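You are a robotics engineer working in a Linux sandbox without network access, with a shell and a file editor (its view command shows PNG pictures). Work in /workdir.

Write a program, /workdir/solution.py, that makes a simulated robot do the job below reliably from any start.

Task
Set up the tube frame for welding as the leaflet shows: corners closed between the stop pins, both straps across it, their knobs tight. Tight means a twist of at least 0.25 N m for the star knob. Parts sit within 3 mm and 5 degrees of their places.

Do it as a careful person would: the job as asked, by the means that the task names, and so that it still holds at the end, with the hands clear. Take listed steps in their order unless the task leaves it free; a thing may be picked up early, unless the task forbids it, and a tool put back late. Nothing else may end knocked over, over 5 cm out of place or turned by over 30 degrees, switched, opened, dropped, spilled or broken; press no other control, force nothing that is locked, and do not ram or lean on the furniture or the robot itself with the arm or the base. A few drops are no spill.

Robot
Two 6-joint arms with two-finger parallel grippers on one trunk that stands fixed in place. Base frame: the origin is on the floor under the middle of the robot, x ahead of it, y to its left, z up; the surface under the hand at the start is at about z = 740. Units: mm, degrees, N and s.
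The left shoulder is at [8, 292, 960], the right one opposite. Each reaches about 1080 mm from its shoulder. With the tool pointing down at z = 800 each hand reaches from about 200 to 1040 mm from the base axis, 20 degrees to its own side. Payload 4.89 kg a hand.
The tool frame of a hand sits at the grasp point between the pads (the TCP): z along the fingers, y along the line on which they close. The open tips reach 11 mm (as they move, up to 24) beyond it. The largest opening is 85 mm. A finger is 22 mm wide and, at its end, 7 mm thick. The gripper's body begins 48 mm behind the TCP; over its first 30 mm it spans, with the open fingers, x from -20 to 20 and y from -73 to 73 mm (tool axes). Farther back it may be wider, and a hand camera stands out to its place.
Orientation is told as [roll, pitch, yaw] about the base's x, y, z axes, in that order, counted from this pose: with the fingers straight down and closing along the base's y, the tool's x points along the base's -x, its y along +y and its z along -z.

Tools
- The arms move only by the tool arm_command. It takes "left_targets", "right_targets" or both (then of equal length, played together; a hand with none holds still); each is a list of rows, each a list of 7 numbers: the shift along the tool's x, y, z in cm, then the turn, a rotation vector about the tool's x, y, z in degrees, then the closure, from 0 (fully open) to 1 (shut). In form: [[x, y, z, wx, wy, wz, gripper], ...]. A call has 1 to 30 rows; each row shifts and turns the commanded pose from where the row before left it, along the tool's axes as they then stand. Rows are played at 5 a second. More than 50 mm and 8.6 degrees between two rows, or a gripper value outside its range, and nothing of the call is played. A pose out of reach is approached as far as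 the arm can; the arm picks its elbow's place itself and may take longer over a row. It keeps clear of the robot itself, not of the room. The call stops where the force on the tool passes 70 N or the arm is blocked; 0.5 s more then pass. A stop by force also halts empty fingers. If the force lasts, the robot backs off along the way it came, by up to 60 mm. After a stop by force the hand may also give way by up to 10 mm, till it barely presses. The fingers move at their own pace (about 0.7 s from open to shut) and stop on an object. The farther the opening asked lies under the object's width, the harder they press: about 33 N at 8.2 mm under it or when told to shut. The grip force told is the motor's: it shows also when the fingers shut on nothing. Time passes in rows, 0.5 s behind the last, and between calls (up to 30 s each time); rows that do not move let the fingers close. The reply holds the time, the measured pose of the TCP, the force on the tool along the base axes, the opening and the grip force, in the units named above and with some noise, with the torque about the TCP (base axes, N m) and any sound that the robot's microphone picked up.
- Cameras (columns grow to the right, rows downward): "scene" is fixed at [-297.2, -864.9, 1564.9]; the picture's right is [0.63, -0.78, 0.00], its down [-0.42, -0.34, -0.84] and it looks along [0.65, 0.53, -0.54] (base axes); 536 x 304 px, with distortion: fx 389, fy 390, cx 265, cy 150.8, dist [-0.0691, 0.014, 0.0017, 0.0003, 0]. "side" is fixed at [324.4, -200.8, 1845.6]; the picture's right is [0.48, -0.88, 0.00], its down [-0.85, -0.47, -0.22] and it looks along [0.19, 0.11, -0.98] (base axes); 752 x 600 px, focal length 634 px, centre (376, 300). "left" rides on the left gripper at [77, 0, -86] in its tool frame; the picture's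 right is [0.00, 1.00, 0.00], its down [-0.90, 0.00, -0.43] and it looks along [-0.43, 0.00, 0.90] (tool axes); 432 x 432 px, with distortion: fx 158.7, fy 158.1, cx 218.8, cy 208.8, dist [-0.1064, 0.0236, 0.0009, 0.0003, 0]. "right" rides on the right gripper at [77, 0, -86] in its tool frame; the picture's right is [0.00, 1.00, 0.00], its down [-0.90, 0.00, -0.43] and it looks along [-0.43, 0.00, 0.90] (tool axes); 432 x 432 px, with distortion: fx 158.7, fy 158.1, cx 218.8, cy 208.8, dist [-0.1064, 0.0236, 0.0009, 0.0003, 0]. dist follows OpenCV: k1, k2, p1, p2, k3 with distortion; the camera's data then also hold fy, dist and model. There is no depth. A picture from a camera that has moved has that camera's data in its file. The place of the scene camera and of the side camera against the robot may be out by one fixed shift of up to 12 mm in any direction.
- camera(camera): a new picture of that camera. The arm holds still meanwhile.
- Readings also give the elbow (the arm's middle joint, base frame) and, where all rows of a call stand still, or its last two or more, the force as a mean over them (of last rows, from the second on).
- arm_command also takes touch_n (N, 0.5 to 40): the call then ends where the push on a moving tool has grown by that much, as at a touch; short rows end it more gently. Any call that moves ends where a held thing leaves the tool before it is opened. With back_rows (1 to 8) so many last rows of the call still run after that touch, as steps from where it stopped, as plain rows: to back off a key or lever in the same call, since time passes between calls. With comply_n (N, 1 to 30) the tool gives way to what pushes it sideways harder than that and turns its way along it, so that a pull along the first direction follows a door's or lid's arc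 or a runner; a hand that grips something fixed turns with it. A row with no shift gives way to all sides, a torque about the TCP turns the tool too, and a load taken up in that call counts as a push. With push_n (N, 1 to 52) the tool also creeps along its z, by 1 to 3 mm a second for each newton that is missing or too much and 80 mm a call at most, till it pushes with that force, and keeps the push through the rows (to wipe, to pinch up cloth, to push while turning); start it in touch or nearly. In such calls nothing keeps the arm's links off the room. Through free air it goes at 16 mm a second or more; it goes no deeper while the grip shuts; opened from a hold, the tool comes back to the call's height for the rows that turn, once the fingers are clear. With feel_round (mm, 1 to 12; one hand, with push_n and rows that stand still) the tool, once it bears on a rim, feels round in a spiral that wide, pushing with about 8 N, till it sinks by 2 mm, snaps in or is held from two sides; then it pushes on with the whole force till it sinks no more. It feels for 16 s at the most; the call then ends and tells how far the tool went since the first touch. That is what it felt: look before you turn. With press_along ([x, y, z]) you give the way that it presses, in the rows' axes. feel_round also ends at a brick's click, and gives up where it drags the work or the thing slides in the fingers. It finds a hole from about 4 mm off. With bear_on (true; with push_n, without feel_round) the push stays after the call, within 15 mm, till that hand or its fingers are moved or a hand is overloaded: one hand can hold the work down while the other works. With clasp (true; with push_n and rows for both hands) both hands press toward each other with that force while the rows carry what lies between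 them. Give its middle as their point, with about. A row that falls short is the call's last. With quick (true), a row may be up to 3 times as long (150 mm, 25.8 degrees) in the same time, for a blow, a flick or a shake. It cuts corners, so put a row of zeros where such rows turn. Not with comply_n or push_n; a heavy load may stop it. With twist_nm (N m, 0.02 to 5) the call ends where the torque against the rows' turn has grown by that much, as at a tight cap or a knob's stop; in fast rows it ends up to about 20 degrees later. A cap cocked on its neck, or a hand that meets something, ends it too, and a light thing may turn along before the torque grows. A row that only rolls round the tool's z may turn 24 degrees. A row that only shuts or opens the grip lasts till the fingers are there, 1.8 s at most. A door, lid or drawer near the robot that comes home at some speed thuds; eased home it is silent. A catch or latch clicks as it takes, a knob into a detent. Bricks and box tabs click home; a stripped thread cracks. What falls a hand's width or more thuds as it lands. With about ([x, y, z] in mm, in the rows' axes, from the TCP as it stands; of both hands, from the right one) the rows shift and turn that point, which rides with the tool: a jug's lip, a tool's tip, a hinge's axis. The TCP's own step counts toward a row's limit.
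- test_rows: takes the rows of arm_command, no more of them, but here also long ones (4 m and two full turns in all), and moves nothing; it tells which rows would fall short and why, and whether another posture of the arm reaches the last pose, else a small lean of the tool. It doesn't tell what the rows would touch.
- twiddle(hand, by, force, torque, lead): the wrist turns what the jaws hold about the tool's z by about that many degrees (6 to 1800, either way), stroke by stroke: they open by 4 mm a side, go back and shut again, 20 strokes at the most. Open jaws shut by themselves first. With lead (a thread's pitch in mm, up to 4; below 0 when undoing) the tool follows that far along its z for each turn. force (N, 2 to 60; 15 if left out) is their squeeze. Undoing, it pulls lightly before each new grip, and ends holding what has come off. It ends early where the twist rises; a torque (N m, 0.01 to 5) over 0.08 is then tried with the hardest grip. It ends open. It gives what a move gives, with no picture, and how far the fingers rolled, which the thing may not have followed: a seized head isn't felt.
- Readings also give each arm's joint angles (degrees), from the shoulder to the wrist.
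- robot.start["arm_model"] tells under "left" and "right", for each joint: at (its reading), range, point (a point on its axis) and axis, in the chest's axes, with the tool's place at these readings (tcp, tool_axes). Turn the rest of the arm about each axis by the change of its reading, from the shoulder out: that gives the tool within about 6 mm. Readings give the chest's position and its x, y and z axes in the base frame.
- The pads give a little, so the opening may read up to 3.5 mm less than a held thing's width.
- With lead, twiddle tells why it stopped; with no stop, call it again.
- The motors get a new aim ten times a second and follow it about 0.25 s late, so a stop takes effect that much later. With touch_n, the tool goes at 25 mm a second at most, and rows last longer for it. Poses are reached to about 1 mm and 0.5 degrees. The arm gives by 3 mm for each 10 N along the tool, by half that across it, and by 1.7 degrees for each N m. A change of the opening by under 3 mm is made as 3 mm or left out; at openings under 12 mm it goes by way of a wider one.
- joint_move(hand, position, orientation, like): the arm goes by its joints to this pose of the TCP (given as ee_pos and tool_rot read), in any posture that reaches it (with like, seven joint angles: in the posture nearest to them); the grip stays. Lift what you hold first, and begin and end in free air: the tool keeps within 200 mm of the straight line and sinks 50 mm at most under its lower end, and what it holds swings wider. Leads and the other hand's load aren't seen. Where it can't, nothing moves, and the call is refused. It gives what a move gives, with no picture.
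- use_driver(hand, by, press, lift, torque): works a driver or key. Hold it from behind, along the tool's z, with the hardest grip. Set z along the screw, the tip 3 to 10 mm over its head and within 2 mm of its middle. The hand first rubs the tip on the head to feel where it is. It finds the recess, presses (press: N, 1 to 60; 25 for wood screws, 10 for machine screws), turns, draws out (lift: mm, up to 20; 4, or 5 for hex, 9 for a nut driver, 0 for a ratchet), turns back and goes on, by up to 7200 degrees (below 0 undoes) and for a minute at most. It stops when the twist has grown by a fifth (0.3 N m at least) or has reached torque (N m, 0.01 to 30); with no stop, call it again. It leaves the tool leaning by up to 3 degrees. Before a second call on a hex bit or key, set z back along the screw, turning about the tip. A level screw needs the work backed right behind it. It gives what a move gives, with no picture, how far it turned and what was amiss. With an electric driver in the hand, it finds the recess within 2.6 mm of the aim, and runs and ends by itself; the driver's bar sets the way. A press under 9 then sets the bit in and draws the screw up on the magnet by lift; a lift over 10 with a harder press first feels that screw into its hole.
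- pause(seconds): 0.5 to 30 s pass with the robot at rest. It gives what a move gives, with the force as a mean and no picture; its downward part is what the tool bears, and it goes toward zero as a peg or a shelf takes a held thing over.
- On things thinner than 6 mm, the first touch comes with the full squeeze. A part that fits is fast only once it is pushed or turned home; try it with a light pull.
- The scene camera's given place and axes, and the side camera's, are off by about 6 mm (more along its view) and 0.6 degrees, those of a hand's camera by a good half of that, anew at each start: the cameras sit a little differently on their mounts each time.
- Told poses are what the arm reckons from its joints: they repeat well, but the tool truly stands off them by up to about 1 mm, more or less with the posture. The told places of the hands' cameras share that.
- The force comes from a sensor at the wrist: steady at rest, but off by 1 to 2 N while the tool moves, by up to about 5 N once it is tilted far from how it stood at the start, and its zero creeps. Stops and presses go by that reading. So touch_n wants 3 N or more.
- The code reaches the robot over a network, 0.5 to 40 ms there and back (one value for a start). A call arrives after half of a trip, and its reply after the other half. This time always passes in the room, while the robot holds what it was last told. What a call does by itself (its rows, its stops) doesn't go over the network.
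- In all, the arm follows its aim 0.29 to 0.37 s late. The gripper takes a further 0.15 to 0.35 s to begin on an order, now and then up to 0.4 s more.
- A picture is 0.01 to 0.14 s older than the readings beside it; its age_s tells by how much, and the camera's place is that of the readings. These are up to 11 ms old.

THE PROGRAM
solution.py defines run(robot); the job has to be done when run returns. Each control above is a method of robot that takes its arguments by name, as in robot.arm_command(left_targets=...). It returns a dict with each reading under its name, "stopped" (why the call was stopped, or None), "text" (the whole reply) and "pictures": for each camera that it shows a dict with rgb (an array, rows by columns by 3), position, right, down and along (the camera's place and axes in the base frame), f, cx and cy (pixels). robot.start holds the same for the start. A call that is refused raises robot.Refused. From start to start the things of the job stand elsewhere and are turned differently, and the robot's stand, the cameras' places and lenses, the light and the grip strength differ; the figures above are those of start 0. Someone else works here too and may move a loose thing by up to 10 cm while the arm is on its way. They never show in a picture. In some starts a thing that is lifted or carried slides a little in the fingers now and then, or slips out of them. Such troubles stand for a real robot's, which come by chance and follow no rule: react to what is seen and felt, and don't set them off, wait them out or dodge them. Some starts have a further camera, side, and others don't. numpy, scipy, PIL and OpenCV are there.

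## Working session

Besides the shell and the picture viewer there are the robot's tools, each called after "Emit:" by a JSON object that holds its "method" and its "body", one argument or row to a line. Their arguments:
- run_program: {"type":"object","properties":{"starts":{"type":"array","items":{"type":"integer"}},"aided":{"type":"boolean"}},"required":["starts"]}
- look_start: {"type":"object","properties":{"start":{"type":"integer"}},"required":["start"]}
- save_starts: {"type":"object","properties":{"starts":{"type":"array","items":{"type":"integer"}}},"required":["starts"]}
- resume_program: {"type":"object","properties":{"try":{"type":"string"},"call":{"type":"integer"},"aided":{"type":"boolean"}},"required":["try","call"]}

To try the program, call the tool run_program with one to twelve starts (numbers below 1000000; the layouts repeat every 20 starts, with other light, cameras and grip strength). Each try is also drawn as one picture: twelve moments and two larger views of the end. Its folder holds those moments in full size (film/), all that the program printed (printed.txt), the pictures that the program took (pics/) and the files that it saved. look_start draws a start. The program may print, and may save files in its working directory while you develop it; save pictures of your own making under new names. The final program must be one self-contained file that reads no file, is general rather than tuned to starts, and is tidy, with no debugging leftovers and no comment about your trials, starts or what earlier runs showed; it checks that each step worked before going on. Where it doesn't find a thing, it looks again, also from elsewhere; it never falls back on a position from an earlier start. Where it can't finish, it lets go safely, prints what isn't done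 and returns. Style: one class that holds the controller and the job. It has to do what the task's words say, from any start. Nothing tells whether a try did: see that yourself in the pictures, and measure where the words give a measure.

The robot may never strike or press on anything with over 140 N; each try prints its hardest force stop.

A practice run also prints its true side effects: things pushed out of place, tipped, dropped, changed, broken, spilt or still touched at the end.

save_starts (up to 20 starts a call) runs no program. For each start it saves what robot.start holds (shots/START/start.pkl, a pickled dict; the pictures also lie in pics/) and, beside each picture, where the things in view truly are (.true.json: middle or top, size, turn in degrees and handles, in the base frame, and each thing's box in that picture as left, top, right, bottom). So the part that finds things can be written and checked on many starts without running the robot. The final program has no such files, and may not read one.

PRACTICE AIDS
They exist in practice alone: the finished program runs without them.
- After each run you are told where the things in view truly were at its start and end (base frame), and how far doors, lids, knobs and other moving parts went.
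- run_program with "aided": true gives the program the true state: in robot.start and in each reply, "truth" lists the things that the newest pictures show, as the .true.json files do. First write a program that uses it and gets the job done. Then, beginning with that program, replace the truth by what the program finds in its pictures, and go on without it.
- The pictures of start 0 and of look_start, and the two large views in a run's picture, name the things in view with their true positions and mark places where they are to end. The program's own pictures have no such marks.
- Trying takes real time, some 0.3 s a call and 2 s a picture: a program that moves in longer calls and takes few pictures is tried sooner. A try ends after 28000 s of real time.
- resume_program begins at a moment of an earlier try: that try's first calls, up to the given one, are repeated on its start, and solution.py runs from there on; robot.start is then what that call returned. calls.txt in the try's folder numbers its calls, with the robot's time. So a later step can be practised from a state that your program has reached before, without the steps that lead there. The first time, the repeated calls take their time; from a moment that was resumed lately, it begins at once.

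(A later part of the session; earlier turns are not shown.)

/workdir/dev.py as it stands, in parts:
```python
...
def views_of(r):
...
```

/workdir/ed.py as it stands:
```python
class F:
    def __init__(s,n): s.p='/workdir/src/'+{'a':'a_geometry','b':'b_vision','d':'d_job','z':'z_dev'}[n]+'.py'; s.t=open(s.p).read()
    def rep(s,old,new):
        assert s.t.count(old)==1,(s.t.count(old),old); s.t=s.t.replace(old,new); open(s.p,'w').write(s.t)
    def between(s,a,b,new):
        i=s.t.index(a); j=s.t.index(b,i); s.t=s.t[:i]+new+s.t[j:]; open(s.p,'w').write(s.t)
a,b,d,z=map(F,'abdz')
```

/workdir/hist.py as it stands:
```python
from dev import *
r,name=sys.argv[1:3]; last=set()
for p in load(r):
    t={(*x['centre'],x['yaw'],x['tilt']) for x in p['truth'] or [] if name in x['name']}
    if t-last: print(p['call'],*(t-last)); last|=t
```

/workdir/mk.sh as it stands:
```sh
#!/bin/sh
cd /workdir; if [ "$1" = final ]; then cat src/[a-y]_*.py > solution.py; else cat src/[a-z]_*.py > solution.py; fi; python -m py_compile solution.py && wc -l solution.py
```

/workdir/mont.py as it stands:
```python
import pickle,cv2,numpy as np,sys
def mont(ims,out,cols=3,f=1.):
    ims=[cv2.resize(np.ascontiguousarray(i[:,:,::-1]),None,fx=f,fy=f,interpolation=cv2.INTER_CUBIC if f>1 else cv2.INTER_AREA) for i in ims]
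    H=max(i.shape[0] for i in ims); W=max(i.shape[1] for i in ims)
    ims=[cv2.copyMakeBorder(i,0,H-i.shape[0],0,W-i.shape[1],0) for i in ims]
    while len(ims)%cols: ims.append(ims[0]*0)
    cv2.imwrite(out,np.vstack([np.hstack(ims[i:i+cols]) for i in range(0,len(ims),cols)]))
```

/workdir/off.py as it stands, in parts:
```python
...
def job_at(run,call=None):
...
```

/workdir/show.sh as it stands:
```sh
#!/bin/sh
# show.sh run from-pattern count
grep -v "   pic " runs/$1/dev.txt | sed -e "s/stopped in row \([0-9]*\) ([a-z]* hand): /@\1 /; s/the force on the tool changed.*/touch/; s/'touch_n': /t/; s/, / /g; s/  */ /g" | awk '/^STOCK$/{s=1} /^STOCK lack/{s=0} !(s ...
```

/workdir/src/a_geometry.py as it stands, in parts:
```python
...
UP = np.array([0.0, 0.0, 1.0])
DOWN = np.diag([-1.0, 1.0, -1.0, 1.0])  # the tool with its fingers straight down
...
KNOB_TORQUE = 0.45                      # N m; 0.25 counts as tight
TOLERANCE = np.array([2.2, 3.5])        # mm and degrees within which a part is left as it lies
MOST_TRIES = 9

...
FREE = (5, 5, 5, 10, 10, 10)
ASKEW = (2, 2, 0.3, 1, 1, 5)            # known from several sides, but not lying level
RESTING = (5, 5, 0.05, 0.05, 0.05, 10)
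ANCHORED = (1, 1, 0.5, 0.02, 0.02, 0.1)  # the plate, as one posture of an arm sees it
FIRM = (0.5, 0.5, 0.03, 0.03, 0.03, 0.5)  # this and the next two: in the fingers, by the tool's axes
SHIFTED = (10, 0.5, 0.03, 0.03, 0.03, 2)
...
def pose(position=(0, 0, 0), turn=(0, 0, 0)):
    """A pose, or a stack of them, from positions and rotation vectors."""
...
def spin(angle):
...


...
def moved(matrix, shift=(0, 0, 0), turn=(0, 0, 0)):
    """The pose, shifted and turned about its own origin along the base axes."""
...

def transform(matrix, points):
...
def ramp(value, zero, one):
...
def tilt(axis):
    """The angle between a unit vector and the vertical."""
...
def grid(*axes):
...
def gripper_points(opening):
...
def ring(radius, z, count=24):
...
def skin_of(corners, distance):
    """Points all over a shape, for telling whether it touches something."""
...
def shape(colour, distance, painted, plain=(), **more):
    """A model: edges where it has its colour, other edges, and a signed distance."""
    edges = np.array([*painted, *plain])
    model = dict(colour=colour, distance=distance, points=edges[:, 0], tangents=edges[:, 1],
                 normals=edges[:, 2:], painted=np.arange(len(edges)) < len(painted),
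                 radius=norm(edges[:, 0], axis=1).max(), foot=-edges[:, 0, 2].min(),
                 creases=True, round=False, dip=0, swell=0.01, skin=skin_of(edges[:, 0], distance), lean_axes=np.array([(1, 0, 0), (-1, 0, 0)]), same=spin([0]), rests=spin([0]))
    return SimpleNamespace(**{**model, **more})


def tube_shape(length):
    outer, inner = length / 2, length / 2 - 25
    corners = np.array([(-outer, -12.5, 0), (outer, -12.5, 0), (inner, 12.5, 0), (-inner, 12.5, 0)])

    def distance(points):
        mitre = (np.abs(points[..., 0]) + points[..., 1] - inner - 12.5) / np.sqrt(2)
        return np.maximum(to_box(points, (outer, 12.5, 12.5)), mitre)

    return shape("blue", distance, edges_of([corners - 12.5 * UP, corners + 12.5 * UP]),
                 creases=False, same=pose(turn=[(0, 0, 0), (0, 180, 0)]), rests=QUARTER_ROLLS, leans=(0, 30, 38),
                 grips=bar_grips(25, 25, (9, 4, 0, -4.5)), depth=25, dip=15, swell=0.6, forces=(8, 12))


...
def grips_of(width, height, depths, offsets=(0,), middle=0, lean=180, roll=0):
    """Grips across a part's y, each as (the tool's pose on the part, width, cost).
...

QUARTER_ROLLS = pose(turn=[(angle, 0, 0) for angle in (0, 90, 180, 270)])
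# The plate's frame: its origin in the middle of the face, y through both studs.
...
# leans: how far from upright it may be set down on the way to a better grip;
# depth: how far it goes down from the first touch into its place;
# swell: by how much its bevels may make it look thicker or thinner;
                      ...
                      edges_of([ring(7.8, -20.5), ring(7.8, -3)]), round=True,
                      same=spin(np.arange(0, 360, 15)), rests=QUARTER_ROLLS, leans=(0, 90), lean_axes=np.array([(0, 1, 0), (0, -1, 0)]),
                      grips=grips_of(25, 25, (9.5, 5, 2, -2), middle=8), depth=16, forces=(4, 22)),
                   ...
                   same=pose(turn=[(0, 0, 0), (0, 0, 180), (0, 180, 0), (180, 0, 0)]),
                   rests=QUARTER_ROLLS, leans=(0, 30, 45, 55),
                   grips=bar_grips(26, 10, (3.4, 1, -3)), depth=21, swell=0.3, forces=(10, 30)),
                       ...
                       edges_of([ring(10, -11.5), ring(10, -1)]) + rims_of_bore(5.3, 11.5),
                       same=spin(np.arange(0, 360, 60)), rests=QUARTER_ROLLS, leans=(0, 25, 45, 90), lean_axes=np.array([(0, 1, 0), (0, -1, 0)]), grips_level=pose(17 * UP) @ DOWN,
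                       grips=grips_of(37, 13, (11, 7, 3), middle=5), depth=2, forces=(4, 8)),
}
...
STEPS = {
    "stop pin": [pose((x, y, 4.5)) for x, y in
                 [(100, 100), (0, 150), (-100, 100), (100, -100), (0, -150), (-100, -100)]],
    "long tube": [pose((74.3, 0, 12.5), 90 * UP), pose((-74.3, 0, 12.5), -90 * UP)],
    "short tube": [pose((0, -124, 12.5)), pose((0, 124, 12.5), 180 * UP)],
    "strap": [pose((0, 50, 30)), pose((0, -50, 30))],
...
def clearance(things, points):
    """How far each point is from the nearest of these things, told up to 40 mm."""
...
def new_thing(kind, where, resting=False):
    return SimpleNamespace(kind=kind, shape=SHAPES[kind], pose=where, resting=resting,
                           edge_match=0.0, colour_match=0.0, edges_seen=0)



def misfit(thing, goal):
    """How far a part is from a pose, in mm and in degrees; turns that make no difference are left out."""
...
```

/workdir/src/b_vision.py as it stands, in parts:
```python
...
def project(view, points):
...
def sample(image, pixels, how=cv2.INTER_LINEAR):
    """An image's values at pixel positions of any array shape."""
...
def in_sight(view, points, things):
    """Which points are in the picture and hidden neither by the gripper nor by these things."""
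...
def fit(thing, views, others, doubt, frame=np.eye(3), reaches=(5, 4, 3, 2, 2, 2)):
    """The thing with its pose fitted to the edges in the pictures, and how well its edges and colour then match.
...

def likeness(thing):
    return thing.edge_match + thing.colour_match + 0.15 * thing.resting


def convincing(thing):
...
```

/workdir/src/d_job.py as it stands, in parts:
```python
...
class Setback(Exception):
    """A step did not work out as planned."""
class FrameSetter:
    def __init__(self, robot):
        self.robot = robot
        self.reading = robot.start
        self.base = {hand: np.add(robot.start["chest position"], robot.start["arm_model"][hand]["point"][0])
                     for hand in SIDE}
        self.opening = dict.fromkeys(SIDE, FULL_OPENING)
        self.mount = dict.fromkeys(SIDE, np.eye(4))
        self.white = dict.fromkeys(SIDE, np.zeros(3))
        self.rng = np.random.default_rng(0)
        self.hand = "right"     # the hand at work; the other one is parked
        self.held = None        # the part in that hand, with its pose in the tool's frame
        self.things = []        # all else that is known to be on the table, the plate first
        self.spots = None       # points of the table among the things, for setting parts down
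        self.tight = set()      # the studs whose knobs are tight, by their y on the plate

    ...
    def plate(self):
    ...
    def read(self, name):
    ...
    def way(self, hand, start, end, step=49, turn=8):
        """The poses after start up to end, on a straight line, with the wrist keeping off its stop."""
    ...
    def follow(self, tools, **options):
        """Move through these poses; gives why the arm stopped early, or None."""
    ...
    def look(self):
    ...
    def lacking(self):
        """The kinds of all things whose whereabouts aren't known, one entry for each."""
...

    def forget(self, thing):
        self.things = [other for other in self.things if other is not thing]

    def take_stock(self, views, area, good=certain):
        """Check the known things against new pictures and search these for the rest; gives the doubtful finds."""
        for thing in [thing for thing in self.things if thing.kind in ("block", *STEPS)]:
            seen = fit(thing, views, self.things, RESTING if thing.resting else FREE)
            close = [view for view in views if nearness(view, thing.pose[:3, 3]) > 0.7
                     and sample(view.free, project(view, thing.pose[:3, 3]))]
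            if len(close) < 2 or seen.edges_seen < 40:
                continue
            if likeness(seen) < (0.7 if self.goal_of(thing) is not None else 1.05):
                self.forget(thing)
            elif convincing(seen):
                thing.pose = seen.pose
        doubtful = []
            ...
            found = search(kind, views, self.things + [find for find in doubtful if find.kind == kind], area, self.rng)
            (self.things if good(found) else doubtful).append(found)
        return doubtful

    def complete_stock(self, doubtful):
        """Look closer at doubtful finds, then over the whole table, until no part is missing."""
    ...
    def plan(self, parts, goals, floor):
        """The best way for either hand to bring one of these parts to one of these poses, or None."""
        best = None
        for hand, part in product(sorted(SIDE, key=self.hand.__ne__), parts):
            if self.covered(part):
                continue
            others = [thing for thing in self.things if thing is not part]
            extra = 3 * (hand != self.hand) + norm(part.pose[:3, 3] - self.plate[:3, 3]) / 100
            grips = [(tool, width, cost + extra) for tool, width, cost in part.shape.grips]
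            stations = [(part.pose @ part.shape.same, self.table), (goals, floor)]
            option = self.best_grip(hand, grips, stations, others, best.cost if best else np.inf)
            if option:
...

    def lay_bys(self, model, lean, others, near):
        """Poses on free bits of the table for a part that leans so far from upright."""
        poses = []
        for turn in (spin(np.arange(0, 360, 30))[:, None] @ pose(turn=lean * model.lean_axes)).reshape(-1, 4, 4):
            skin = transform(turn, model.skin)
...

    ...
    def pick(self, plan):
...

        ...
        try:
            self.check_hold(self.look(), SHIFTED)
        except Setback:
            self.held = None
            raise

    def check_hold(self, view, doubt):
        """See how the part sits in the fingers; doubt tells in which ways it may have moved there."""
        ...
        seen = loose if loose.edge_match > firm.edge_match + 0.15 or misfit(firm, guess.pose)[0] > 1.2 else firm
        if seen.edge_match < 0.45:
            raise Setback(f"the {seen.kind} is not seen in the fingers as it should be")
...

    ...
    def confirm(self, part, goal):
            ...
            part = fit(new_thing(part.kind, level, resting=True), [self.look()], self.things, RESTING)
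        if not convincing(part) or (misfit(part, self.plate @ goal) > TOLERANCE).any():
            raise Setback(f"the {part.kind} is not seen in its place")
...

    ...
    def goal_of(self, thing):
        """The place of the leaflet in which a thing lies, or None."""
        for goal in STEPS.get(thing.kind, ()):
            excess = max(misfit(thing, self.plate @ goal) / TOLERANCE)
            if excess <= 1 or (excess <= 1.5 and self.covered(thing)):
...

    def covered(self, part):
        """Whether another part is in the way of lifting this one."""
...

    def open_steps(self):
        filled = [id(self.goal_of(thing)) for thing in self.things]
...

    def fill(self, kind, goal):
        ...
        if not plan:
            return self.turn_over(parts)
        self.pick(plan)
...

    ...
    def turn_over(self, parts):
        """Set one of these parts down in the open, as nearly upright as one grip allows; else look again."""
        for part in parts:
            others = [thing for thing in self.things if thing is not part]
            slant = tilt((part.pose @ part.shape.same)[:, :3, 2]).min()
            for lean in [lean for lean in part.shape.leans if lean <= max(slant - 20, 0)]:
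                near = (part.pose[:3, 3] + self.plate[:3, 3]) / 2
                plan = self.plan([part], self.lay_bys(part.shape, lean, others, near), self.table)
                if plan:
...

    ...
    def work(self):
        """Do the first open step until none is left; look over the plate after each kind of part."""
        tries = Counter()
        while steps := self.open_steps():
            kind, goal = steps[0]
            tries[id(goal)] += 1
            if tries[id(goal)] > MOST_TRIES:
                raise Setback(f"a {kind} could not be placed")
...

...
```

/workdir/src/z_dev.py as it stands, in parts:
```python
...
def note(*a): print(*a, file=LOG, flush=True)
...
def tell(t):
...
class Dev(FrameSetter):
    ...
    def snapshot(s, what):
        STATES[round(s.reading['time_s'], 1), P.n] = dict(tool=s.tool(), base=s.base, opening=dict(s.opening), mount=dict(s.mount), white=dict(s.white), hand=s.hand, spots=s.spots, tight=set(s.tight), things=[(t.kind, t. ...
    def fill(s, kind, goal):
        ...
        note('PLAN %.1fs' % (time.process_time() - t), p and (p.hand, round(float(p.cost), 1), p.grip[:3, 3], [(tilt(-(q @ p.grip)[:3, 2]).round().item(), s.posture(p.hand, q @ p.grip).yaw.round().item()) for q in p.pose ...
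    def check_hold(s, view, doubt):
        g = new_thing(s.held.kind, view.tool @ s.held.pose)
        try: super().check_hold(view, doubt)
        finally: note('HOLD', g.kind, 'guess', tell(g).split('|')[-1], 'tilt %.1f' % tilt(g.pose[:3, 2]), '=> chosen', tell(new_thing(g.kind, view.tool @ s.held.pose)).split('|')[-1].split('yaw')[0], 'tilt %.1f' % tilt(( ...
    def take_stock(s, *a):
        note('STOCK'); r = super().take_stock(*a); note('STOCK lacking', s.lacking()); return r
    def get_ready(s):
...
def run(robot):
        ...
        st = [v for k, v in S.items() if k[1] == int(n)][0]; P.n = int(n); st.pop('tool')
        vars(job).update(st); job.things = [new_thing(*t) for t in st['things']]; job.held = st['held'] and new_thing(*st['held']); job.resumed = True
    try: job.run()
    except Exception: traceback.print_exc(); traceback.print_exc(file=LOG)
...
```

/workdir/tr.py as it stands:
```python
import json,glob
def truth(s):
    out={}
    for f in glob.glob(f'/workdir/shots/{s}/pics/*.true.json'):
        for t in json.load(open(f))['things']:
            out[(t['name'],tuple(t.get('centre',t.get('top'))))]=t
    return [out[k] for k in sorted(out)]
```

```bash
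cd /workdir && cat > e.py <<'E'
from ed import *
b.rep('''def likeness(thing):''','''def seam_gaps(tube, views, others):
    """For each mitre of a tube and each picture: how wide a dark gap shows there, and the lengthwise shift it tells."""
    steps, along = np.arange(-10, 10.1, 0.25), np.arange(-6, 6.1, 1.5)
    for end, view in product((1, -1), views):
        middle = (end * (tube.shape.points[:, 0].max() - 12.5), 0, 12.5)
        points = transform(tube.pose, middle + grid(steps, along) @ [(end, 1, 0), (end, -1, 0)] / np.sqrt(2))
        if clearance(others, points[-len(along):]).max() > 2 or not in_sight(view, points[::13], others).all():
            continue
        light = sample(view.light, project(view, points), cv2.INTER_CUBIC).reshape(len(steps), -1).mean(1)
        dark = np.maximum(0.95 - light / ndimage.grey_closing(light, 41), 0) + 1e-9
        width = dark.sum() / 4
        yield width, end * np.sqrt(2) * (dark @ steps / dark.sum() - width / 2)


def by_its_seams(tube, views, others):
    """A tube's pose, set right lengthwise by the gaps at its ends; between neighbours its outline doesn't tell."""
    widths, shifts = np.transpose([(0.4, 0), *seam_gaps(tube, views, others)])
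    return tube.pose @ pose((np.average(shifts, weights=widths ** 2), 0, 0))


def likeness(thing):''')
E
python e.py; cat > t22.py <<'E'
from dev import *
for r in sys.argv[1:]:
    V,pl=views_of(r); c=np.round((pl[:2,3]-15)/5)*5+15; print(r)
    for k in range(len(V)-2):
        vs=V[k:k+3]
        if not all(abs(norm((vs[i].tool-vs[j].tool)[:2,3])-d)<25 for i,j,d in((0,2,200),)) or vs[2].pic['call']-vs[0].pic['call']!=4 or norm((vs[0].tool+vs[2].tool)[:2,3]/2-pl[:2,3])>200: continue
        T=[new_thing(*t) for t in vs[0].pic['things']]; out=[]
        tr=[x for v in vs for x in v.pic['truth'] if 'tube' in x['name']]
        tubes=[t for t in T if 'tube' in t.kind and t.pose[2,3]>780]
        for t in tubes:
            s=fit(t,vs,T,RESTING)
            if convincing(s): t.pose=s.pose
        for t in tubes:
            O=[o for o in T if o is not t]; m=by_its_seams(t,vs,O); ax=1 if 'long' in t.kind else 0
            x=min(tr,key=lambda x:norm(x['centre']-t.pose[:3,3]))
            out.append('%s true %2d fit %4.1f seam %4.1f w%.1f'%(t.kind[0],x['centre'][ax]-c[ax],(inv(pl)@t.pose)[ax,3],(inv(pl)@m)[ax,3],max([0]+[w for w,_ in seam_gaps(t,vs,O)])))
        if len(out)>2: print(vs[0].pic['call'],' | '.join(out))
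E
python t22.py 012_start9 012_start12 012_start0 011_start18 011_start0 010_start3 2>&1 | awk 'NR<40'; python t22.py 012_start5 | head -3
```

```text
012_start9
256 l true  1 fit  2.1 seam  1.7 w0.8 | l true  0 fit  0.4 seam  0.4 w0.0 | s true  0 fit  0.0 seam  0.4 w0.8
278 l true  0 fit  2.1 seam  1.1 w0.3 | l true  0 fit -0.2 seam  1.5 w0.8 | s true  0 fit  0.0 seam  0.5 w0.3 | s true  1 fit  0.8 seam  3.1 w0.8
295 l true  4 fit  2.1 seam  2.6 w0.2 | l true -1 fit -0.2 seam -0.5 w0.7 | s true -2 fit -1.1 seam -1.6 w1.0 | s true  0 fit  0.7 seam  0.2 w0.3
297 l true  4 fit  2.1 seam  1.9 w0.8 | l true -1 fit -0.2 seam -0.2 w0.7 | s true -2 fit  0.0 seam -0.4 w0.8 | s true  0 fit  0.7 seam  0.3 w0.3
331 l true  4 fit  4.2 seam  3.8 w0.8 | l true -1 fit -0.2 seam -2.0 w0.6 | s true -2 fit -1.3 seam -0.9 w0.9 | s true  0 fit  0.7 seam  0.8 w0.2
353 l true  4 fit  2.1 seam  3.3 w2.7 | l true -1 fit -0.2 seam -2.1 w1.6 | s true  0 fit  0.7 seam  0.4 w0.2 | s true  1 fit  0.9 seam  1.9 w2.7
410 l true  4 fit  2.1 seam  3.8 w2.8 | l true -1 fit -0.2 seam -2.3 w1.6 | s true  0 fit  0.7 seam  0.6 w0.1 | s true  1 fit  0.9 seam  1.5 w2.7
012_start12
245 l true  0 fit  2.0 seam  2.5 w0.1 | l true  0 fit  0.6 seam  0.9 w0.1 | s true  0 fit -0.7 seam -0.9 w0.1
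247 l true  0 fit -1.2 seam -1.8 w0.1 | l true  0 fit -0.2 seam  0.9 w0.9 | s true  0 fit -0.7 seam -1.6 w0.1 | s true  0 fit  0.4 seam  1.5 w1.0
264 l true  2 fit -1.2 seam -1.2 w0.0 | l true  3 fit -0.3 seam -0.3 w0.0 | s true  0 fit -0.7 seam -0.2 w0.1 | s true  0 fit  0.4 seam  0.4 w0.0
285 l true  2 fit -1.2 seam  1.8 w1.5 | l true  3 fit -0.3 seam  1.8 w2.2 | s true  0 fit  0.4 seam  0.9 w0.1 | s true  0 fit -0.8 seam -0.1 w2.2
321 l true  2 fit -1.2 seam  1.9 w1.5 | l true  3 fit -0.3 seam  1.5 w2.2 | s true  0 fit  0.4 seam  0.9 w0.1 | s true  0 fit -0.8 seam -0.2 w2.3
323 l true  2 fit -1.2 seam  1.9 w1.5 | l true  3 fit -0.3 seam  1.4 w2.2 | s true  0 fit -0.3 seam -0.2 w0.0 | s true  0 fit -0.8 seam -0.2 w2.3
012_start0
216 l true  0 fit  0.1 seam -0.5 w0.8 | l true  0 fit -0.1 seam  0.1 w0.2 | s true  0 fit -0.3 seam -0.0 w0.8 | s true  0 fit -0.3 seam -0.2 w0.3
252 l true  0 fit  0.1 seam -0.2 w0.7 | l true  0 fit -0.1 seam  0.1 w0.2 | s true  0 fit -0.3 seam -0.0 w0.7 | s true  0 fit -0.3 seam -0.1 w0.3
254 l true  0 fit  0.1 seam -0.2 w0.7 | l true  0 fit -0.1 seam -0.1 w0.0 | s true  0 fit -0.3 seam -0.2 w0.7 | s true  0 fit -0.3 seam -0.2 w0.3
304 l true  0 fit  0.1 seam -0.6 w0.8 | l true  0 fit -0.1 seam -1.3 w0.2 | s true  0 fit -0.3 seam -0.5 w0.8 | s true  0 fit -0.3 seam -0.4 w0.4
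011_start18
226 l true  0 fit -0.6 seam -0.4 w0.8 | l true  0 fit  0.2 seam  0.4 w0.7 | s true  0 fit  0.8 seam  0.4 w0.6 | s true  0 fit -0.5 seam -0.1 w0.8
264 l true  0 fit -0.6 seam -0.3 w1.0 | l true  0 fit  0.2 seam  0.4 w0.6 | s true  0 fit  0.8 seam  0.4 w0.6 | s true  0 fit -0.5 seam  0.2 w0.9
323 l true  0 fit -0.6 seam -0.9 w0.8 | l true  0 fit  0.2 seam  0.1 w0.7 | s true  0 fit  0.8 seam  0.6 w0.6 | s true  0 fit -0.5 seam -0.3 w0.8
011_start0
215 l true  0 fit  0.4 seam -0.4 w0.4 | l true -1 fit -0.5 seam -0.8 w0.1 | s true  0 fit -0.1 seam -0.7 w0.4 | s true  0 fit -0.1 seam -0.2 w0.2
251 l true  0 fit  0.4 seam -0.9 w0.4 | l true -1 fit -0.5 seam -0.7 w0.1 | s true  0 fit -0.1 seam  0.2 w0.4 | s true  0 fit -0.1 seam  0.0 w0.1
010_start3
215 l true  0 fit  0.8 seam  1.2 w0.8 | l true  1 fit  0.2 seam  2.1 w0.4 | s true  0 fit -0.7 seam -0.5 w0.8 | s true  0 fit  2.1 seam  8.0 w0.3
217 l true  0 fit  0.8 seam  0.6 w0.7 | l true  1 fit  0.1 seam  0.2 w0.3 | s true  0 fit -0.7 seam -0.2 w0.7 | s true  0 fit  2.1 seam  5.1 w0.2
235 l true  0 fit -1.9 seam -2.3 w0.2 | l true  1 fit -1.1 seam  2.8 w0.3 | s true  0 fit -2.7 seam  3.6 w0.4
237 l true  0 fit  0.4 seam  0.7 w0.3 | l true  1 fit  0.2 seam  0.6 w1.5 | s true  0 fit -2.2 seam  3.7 w0.4 | s true  0 fit  0.3 seam  0.5 w1.4
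274 l true  0 fit  0.8 seam  1.5 w0.6 | l true  1 fit  0.2 seam  1.3 w1.7 | s true  0 fit -0.9 seam -0.5 w0.1 | s true  0 fit -1.6 seam  0.7 w1.7
276 l true  0 fit  0.8 seam  1.1 w0.6 | l true  1 fit  0.2 seam  0.4 w1.7 | s true  0 fit -0.9 seam -0.8 w0.1 | s true  0 fit -1.6 seam  0.6 w1.6
310 l true  0 fit -0.7 seam -10.5 w1.2 | l true  1 fit  0.5 seam  0.5 w0.0 | s true  0 fit -1.7 seam -1.3 w0.3
337 l true  0 fit -0.1 seam  2.2 w0.3 | l true  1 fit  1.0 seam  0.5 w1.5 | s true  0 fit -2.1 seam -3.1 w0.3 | s true  0 fit  0.2 seam  0.5 w1.5
389 l true  0 fit  1.5 seam  2.3 w0.3 | l true  1 fit  1.4 seam  0.6 w1.6 | s true  0 fit -1.8 seam -1.8 w0.2 | s true  0 fit  0.4 seam  0.6 w1.5
012_start5
216 l true  0 fit -1.6 seam -0.6 w0.8 | l true -1 fit -0.8 seam -0.6 w1.2 | s true  0 fit -0.1 seam  0.2 w0.7 | s true  1 fit  1.1 seam  2.1 w1.3
```

```bash
cd /workdir && cat > e.py <<'E'
from ed import *
b.between('def seam_gaps(','def likeness(thing):','''def mitres(tube, others):
    """For each end of a tube at which another one adjoins: points on their tops, in rows across the seam."""
    for end in (1, -1):
        middle = (end * (tube.shape.points[:, 0].max() - 12.5), 0, 12.5)
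        patch = grid(np.arange(-6, 6.1, 1.5), np.arange(-10, 10.1, 0.25)) @ [(end, -1, 0), (end, 1, 0)] / np.sqrt(2)
        points = transform(tube.pose, middle + patch).reshape(9, -1, 3)
        if tube.kind.endswith("tube") and clearance(others, points[:, -1]).max() < 2:
            yield points


def widest_gap(tube, views, others):
    """The width of the widest dark gap that shows between a tube and its neighbours."""
    widths = [0]
    for points, view in product(mitres(tube, others), views):
        if in_sight(view, points[4, ::10], others).all():
            light = sample(view.light, project(view, points), cv2.INTER_CUBIC).mean((0, 2))
            widths.append(0.25 * np.maximum(0.95 - light / ndimage.grey_closing(light, 41), 0).sum())
    return max(widths)


''')
a.rep('''edge_match=0.0, colour_match=0.0, edges_seen=0)

''','''edge_match=0.0, colour_match=0.0, edges_seen=0, gap=0.0)
''')
a.rep('''TOLERANCE = np.array([2.2, 3.5])        # mm and degrees within which a part is left as it lies
''','''WIDEST_GAP = 1.8                        # at a corner that counts as closed
''')
a.rep('''RESTING = (5, 5, 0.05, 0.05, 0.05, 10)
''','''RESTING = (5, 5, 0.05, 0.05, 0.05, 10)
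FRAMED = (0.1, 5, 0.05, 0.05, 0.05, 10)  # a tube whose neighbours hide both its ends, by its own axes
''')
a.rep('''                 creases=True, round=False, dip=0, swell=0.01, skin=skin_of(edges[:, 0], distance), lean_axes=np.array([(1, 0, 0), (-1, 0, 0)]), same=spin([0]), rests=spin([0]))''',
'''                 skin=skin_of(edges[:, 0], distance), creases=True, round=False, dip=0, swell=0.01,
                 same=spin([0]), rests=spin([0]), lean_axis=(0, 1, 0), tolerance=(2.2, 3.5))''')
a.rep('''rests=QUARTER_ROLLS, leans=(0, 30, 38),
                 grips''','''rests=QUARTER_ROLLS,
                 leans=(0, 30, 38), lean_axis=(1, 0, 0), tolerance=(2.2, 1.6),
                 grips''')
a.rep('leans=(0, 90), lean_axes=np.array([(0, 1, 0), (0, -1, 0)]),','leans=(0, 90),')
a.rep('leans=(0, 30, 45, 55),','leans=(0, 30, 45, 55), lean_axis=(1, 0, 0),')
a.rep('''leans=(0, 25, 45, 90), lean_axes=np.array([(0, 1, 0), (0, -1, 0)]), grips_level=pose(17 * UP) @ DOWN,
                       grips=grips_of(37, 13, (11, 7, 3), middle=5), depth=2''','''leans=(0, 25, 45, 90, 100),
                       grips=knob_grips(), grips_level=pose(17 * UP) @ DOWN, depth=2''')
a.rep('''QUARTER_ROLLS = pose''','''def knob_grips():
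    """Grips on two lobes a side or, at a pinch, on the tips of two opposite ones."""
    return (grips_of(37, 13, (11, 7, 3, 0.5), middle=5)
            + [(spin(30) @ tool, width, cost + 15) for tool, width, cost in grips_of(41, 13, (11, 7), middle=5)])


QUARTER_ROLLS = pose''')
a.rep('''# depth: how far''','''# tolerance: the mm and degrees off its place within which it is left as it lies;
# depth: how far''')
d.rep('pose(turn=lean * model.lean_axes)','pose(turn=np.outer((lean, -lean), model.lean_axis))')
d.rep('''        self.tight = set() ''','''        self.tries = Counter()  # how often each place has been tried
        self.tight = set() ''')
d.rep('''            seen = fit(thing, views, self.things, RESTING if thing.resting else FREE)
''','''            others = self.others(thing)
            if len(list(mitres(thing, others))) == 2:
                seen = fit(thing, views, others, FRAMED, thing.pose[:3, :3])
            else:
                seen = fit(thing, views, others, RESTING if thing.resting else FREE)
''')
d.rep('''            (self.things if good(found) else doubtful).append(found)
''','''            (self.things if good(found) else doubtful).append(found)
        for thing in self.things:
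            thing.gap = widest_gap(thing, views, self.others(thing))
''')
d.rep('''    def forget(self, thing):
        self.things = [other for other in self.things if other is not thing]
''','''    def others(self, thing):
        return [other for other in self.things if other is not thing]

    def forget(self, thing):
        self.things = self.others(thing)
''')
d.rep('''            if self.covered(part):
                continue
            others = [thing for thing in self.things if thing is not part]
''','''            if self.covers(part):
                continue
''')
d.rep('grips, stations, others, best.cost','grips, stations, self.others(part), best.cost')
d.rep('''            self.check_hold(self.look(), SHIFTED)
        except Setback:
            self.held = None
            raise

    def check_hold(self, view, doubt):''','''            self.check_hold(self.look(), SHIFTED, 0.3)
        except Setback:
            self.held = None
            raise
        self.pull_out()

    def pull_out(self):
        """Draw the held part along the table, if need be, until the plate's edge is no longer over it."""
        tool = moved(self.tool(), 2.5 * UP)
        skin = transform(tool @ self.held.pose, self.held.shape.skin)
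        shadow = np.c_[skin[:, :2], np.full(len(skin), self.plate[2, 3] - 6)]
        if skin[:, 2].mean() > self.plate[2, 3] - 12 or clearance(self.things[:1], shadow).min() > 4:
            return
        cloud = np.r_[skin, transform(tool, gripper_points(int(self.read("opening"))))]
        ways = []
        for direction in ring(1, 0):
            shifts = np.arange(0, 200, 5)[:, None] * direction
            free = clearance(self.things[:1], shadow + shifts[:, None]).min(1) > 8
            if free.any():
                shifts = shifts[:free.argmax() + 1]
                squeeze = ramp(clearance(self.things, cloud + shifts[:, None]).min(1), 2, -8)
                ways.append((len(shifts) + 10 * squeeze.sum(), shifts))
        shifts = min(ways, key=lambda way: way[0])[1]
        if self.follow([moved(tool, shift) for shift in shifts], touch_n=15):
            kind, self.held = self.held.kind, None
            raise Setback(f"the {kind} does not come out from under the plate")

    def check_hold(self, view, doubt, least=0.45):''')
d.rep('if seen.edge_match < 0.45:','if seen.edge_match < least:')
d.rep('self.plate @ goal) > TOLERANCE).any()','self.plate @ goal) > part.shape.tolerance).any()')
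d.between('''            excess = max(misfit(thing, self.plate @ goal) / TOLERANCE)''','    def open_steps','''            widest = WIDEST_GAP + 0.3 * (self.tries[id(goal)] - 1)
            excess = max(*misfit(thing, self.plate @ goal) / thing.shape.tolerance, thing.gap / widest)
            if excess <= 1 or (excess <= 1.4 and (self.covers(thing) or self.tight)):
                return goal
        return None

    def covers(self, part):
        """The other parts that lie on this one."""
        over_it = transform(part.pose, part.shape.skin) + np.arange(8, 40, 8)[:, None, None] * UP
        return [thing for thing in self.others(part)
                if thing.kind in STEPS and thing.pose[2, 3] < part.pose[2, 3] + 29
                and clearance([thing], over_it).min() < -3]

    def topmost(self, part):
        """What has to be lifted first to get at a part: the part itself, where nothing lies on it."""
        for _ in STEPS:
            part = (self.covers(part) or [part])[0]
        return part

''')
d.rep('return self.turn_over(parts)','''return self.turn_over([self.topmost(part) for part in parts])''')
d.rep('''        for part in parts:
            others = [thing for thing in self.things if thing is not part]
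            slant''','''        for part in parts:
            if part.kind == "star knob" and self.goal_of(part) is not None:
                continue
            slant''')
d.rep('lean, others, near), self.table)','lean, self.others(part), near), self.table)')
d.rep('''        tries = Counter()
''','')
d.rep('''            tries[id(goal)] += 1
            if tries[id''','''            self.tries[id(goal)] += 1
            if self.tries[id''')
z.rep('def check_hold(s, view, doubt):','def check_hold(s, view, *a):'); z.rep('super().check_hold(view, doubt)','super().check_hold(view, *a)')
z.rep("note('STOCK lacking', s.lacking())","note('STOCK lacking', s.lacking(), 'gaps', [round(float(t.gap), 1) for t in s.things if t.gap])")
E
python e.py; ./mk.sh; cat > t23.py <<'E'
from off import *
rng=np.random.default_rng(1)
for kind,states in (('star knob',(50,90,180)),('stop pin',(0,90,180))):
  for st in states:
    res=[]
    for n in range(14):
        j=job_at('012_start12',357 if kind=='star knob' else 127)
        k=[t for t in j.things if t.kind==kind and j.goal_of(t) is None][0]; O=j.others(k)
        R=spin(rng.uniform(0,360))@pose(turn=(st,0,0)); sk=transform(R,k.shape.points)
        while 1:
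            p=np.array([rng.uniform(-150,170),rng.uniform(-400,100),0]); on=abs(p[0])<125 and abs(p[1])<175
            p[2]=(0 if on else -32)-sk[:,2].min(); k.pose=j.plate@pose(p)@R
            if clearance(O,transform(k.pose,k.shape.skin)+.5*UP).min()>0: break
        goal=[g for kk,g in j.open_steps() if kk==kind][0]
        pl=j.plan([k],j.plate@moved(goal,9*UP*(kind=='star knob'))@k.shape.same,j.plate[2,3]); r='D'
        if not pl:
            for lean in [l for l in k.shape.leans if l<=max(st-20,0)]:
                pl=j.plan([k],j.lay_bys(k.shape,lean,O,(k.pose[:3,3]+j.plate[:3,3])/2),j.table); r='L%d'%lean
                if pl: break
        res.append('%s:%d/%d,w%d'%(r,*[tilt(-(q@pl.grip)[:3,2]) for q in pl.poses],pl.width) if pl else 'NONE(%d,%d)'%tuple(p[:2]))
    print(kind,st,*res)
E
time python t23.py
```

```text
1524 solution.py
star knob 50 D:30/25,w37 D:30/25,w37 D:30/25,w37 D:50/0,w37 D:30/25,w37 D:30/25,w37 D:41/10,w37 D:30/25,w37 D:27/30,w37 D:30/25,w37 D:30/25,w37 D:24/35,w37 D:30/25,w37 D:30/25,w37
star knob 90 D:29/59,w41 L45:33/59,w37 NONE(-92,-201) D:30/59,w41 D:59/30,w41 D:29/59,w41 D:44/55,w37 L25:33/50,w37 NONE(34,85) L25:30/60,w37 D:29/59,w41 L25:31/54,w37 D:45/45,w41 D:60/35,w37
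star knob 180 L100:25/54,w37 NONE(-25,87) L100:25/54,w37 L100:20/59,w37 L100:25/54,w37 L100:20/59,w37 L100:25/54,w37 L100:20/59,w37 L100:25/55,w37 L100:20/59,w37 L100:25/54,w37 L100:25/54,w37 L100:25/55,w37 L100:25/55,w37
stop pin 0 D:0/0,w25 D:0/0,w25 D:0/0,w25 D:0/0,w25 D:0/0,w25 D:0/0,w25 D:0/0,w25 D:0/0,w25 D:0/0,w25 D:0/0,w25 D:0/0,w25 D:0/0,w25 D:0/0,w25 D:0/0,w25
stop pin 90 NONE(158,-77) D:45/45,w25 D:54/35,w25 D:30/59,w25 D:35/55,w25 D:54/35,w25 NONE(153,-75) D:37/55,w25 D:45/45,w25 D:33/59,w25 D:54/35,w25 D:54/35,w25 D:54/35,w25 D:45/45,w25
stop pin 180 L90:35/55,w25 L90:45/45,w25 L90:35/55,w25 L90:35/55,w25 L90:29/60,w25 L90:34/55,w25 L90:45/45,w25 L90:35/55,w25 L90:29/60,w25 L90:45/45,w25 L90:45/45,w25 L90:30/60,w25 L90:30/60,w25 L90:35/55,w25
real	1m43.294s
user	1m43.367s
sys	0m0.084s
```

```bash
cd /workdir && cat > e.py <<'E'
from ed import *
d.rep('if lean <= max(slant - 20, 0)]','if lean <= slant + 8]')
a.rep('leans=(0, 90),','leans=(0, 90, 180),'); a.rep('(0, 25, 45, 90, 100)','(0, 25, 45, 90, 100, 180)')
a.rep('leans=(0, 30, 38)','leans=(0, 30, 38, 90)'); a.rep('(0, 30, 45, 55)','(0, 30, 45, 55, 90)')
z.rep("tight=set(s.tight),","tight=set(s.tight), tries=[s.tries[id(g)] for G in STEPS.values() for g in G],")
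z.rep("job.resumed = True","job.resumed = True\n        job.tries = Counter(dict(zip([id(g) for G in STEPS.values() for g in G], [1] * 14)))")
E
python e.py; ./mk.sh; echo "012_start12 357" > resume.txt
```

```text
1525 solution.py
```

Emit:
{"method": "resume_program", "body": {
  "try": "012_start12",
  "call": 357,
  "aided": true
}}

```text
start 12: the program ran to its end; ended at 1067 s after 58 calls; force stops 0; side effects: none; picture: runs/013_start12/film.png
truly, at the start (base frame, mm): stop pin middle [525.0, -332.0, 766.0], turned -90.0 degrees; stop pin middle [525.0, -390.0, 766.0], turned -90.0 degrees; stop pin middle [525.0, -448.0, 766.0], turned -90.0 degrees; stop pin middle [585.0, -332.0, 766.0], turned -90.0 degrees; stop pin middle [585.0, -390.0, 766.0], turned -90.0 degrees; stop pin middle [585.0, -448.0, 766.0], turned -90.0 degrees; long mitered tube middle [647.0, 124.0, 752.0], turned 3.0 degrees; short mitered tube middle [590.0, 268.0, 752.0], turned -178.0 degrees; long mitered tube middle [674.0, 192.0, 752.0], turned 8.0 degrees; short mitered tube middle [566.0, 364.0, 752.0], turned -5.0 degrees; clamp strap middle [662.0, -347.0, 745.0], turned -78.0 degrees; clamp strap middle [735.0, -381.0, 745.0], turned -85.0 degrees; star knob middle [805.0, -316.0, 751.0], turned -124.0 degrees; star knob middle [823.0, -439.0, 751.0], turned 25.0 degrees
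truly, at the end (base frame, mm): stop pin middle [665.0, 60.0, 776.0], turned -52.0 degrees; stop pin middle [765.0, -190.0, 776.0], turned -77.0 degrees; stop pin middle [565.0, -190.0, 776.0], turned -51.0 degrees; stop pin middle [765.0, 10.0, 776.0], turned -68.0 degrees; stop pin middle [565.0, 10.0, 776.0], turned -42.0 degrees; stop pin middle [665.0, -240.0, 776.0], turned -71.0 degrees; long mitered tube middle [740.0, -88.0, 784.0], turned 90.0 degrees; short mitered tube middle [665.0, -214.0, 784.0], turned 0.0 degrees; long mitered tube middle [590.0, -87.0, 784.0], turned -90.0 degrees; short mitered tube middle [665.0, 35.0, 784.0], turned 180.0 degrees; clamp strap middle [665.0, -40.0, 802.0], turned 0.0 degrees; clamp strap middle [665.0, -140.0, 802.0], turned 0.0 degrees; star knob middle [665.0, -140.0, 818.0], turned 142.0 degrees; star knob middle [665.0, -40.0, 818.0], turned 31.0 degrees
The frame is set up and both knobs are tight.
```

```bash
cd /workdir && python summ.py '013_*'; python hist.py 013_start12 knob; ./show.sh 013_start12 "FILL" 400 | grep -E "FILL|PLAN|SETB|HOLD|SEARCH|lacking" | head -50
```

```text
013_start12 K357----- K376
361 (856.0, -305.0, 751.0, -131.0, 180) (665.0, -40.0, 818.0, 31.0, 0)
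366 (856.0, -305.0, 752.0, -131.0, 180)
372 (710.0, -334.0, 759.0, -154.0, 90)
389 (665.0, -140.0, 841.0, -180.0, 0)
408 (665.0, -140.0, 818.0, 142.0, 0)
FILL star knob [ 0. -50.] after call 357 cpu 1
PLAN 0.0s None
PLAN 0.1s None
PLAN 0.0s None
PLAN 0.0s None
PLAN 0.0s None
PLAN 0.0s ('right' 25.4 array([ -7.63 0. -15.96]) [(20.0 -11.0) (60.0 -60.0)] [48 48])
HOLD star knob guess err [-1.71 -0.3 -0.64] yaw -131.0 tilt 180 tilt 179.8 => chosen err [-1.79 -0.05 -0.68] tilt 179.8
 SEARCH star knob [ 708.86 -334.31 758.32] yaw -154.8 tilt 90.0 R e0.77 c0.83 n340 | err [-1.14 -0.31 -0.68] yaw -154.0 tilt 90
STOCK lacking [] gaps [1.5 2.2 0.1 2.2]
FILL star knob [ 0. -50.] after call 376 cpu 13
PLAN 0.0s ('right' 38.9 array([ 8. 4.62 11.47]) [(35.0 115.0) (55.0 30.0)] [52 52])
HOLD star knob guess err [-0.87 0.14 -0.68] yaw -154.0 tilt 90 tilt 90.0 => chosen err [-0.81 -0.05 -0.54] tilt 90.0
HOLD star knob guess err [ 0.04 -0.22 -1.13] yaw -180.0 tilt 0 tilt 0.2 => chosen err [-0.28 -0.17 -1.5 ] tilt 0.2
STOCK lacking [] gaps [1.5 2.2 0.1 2.2]
```

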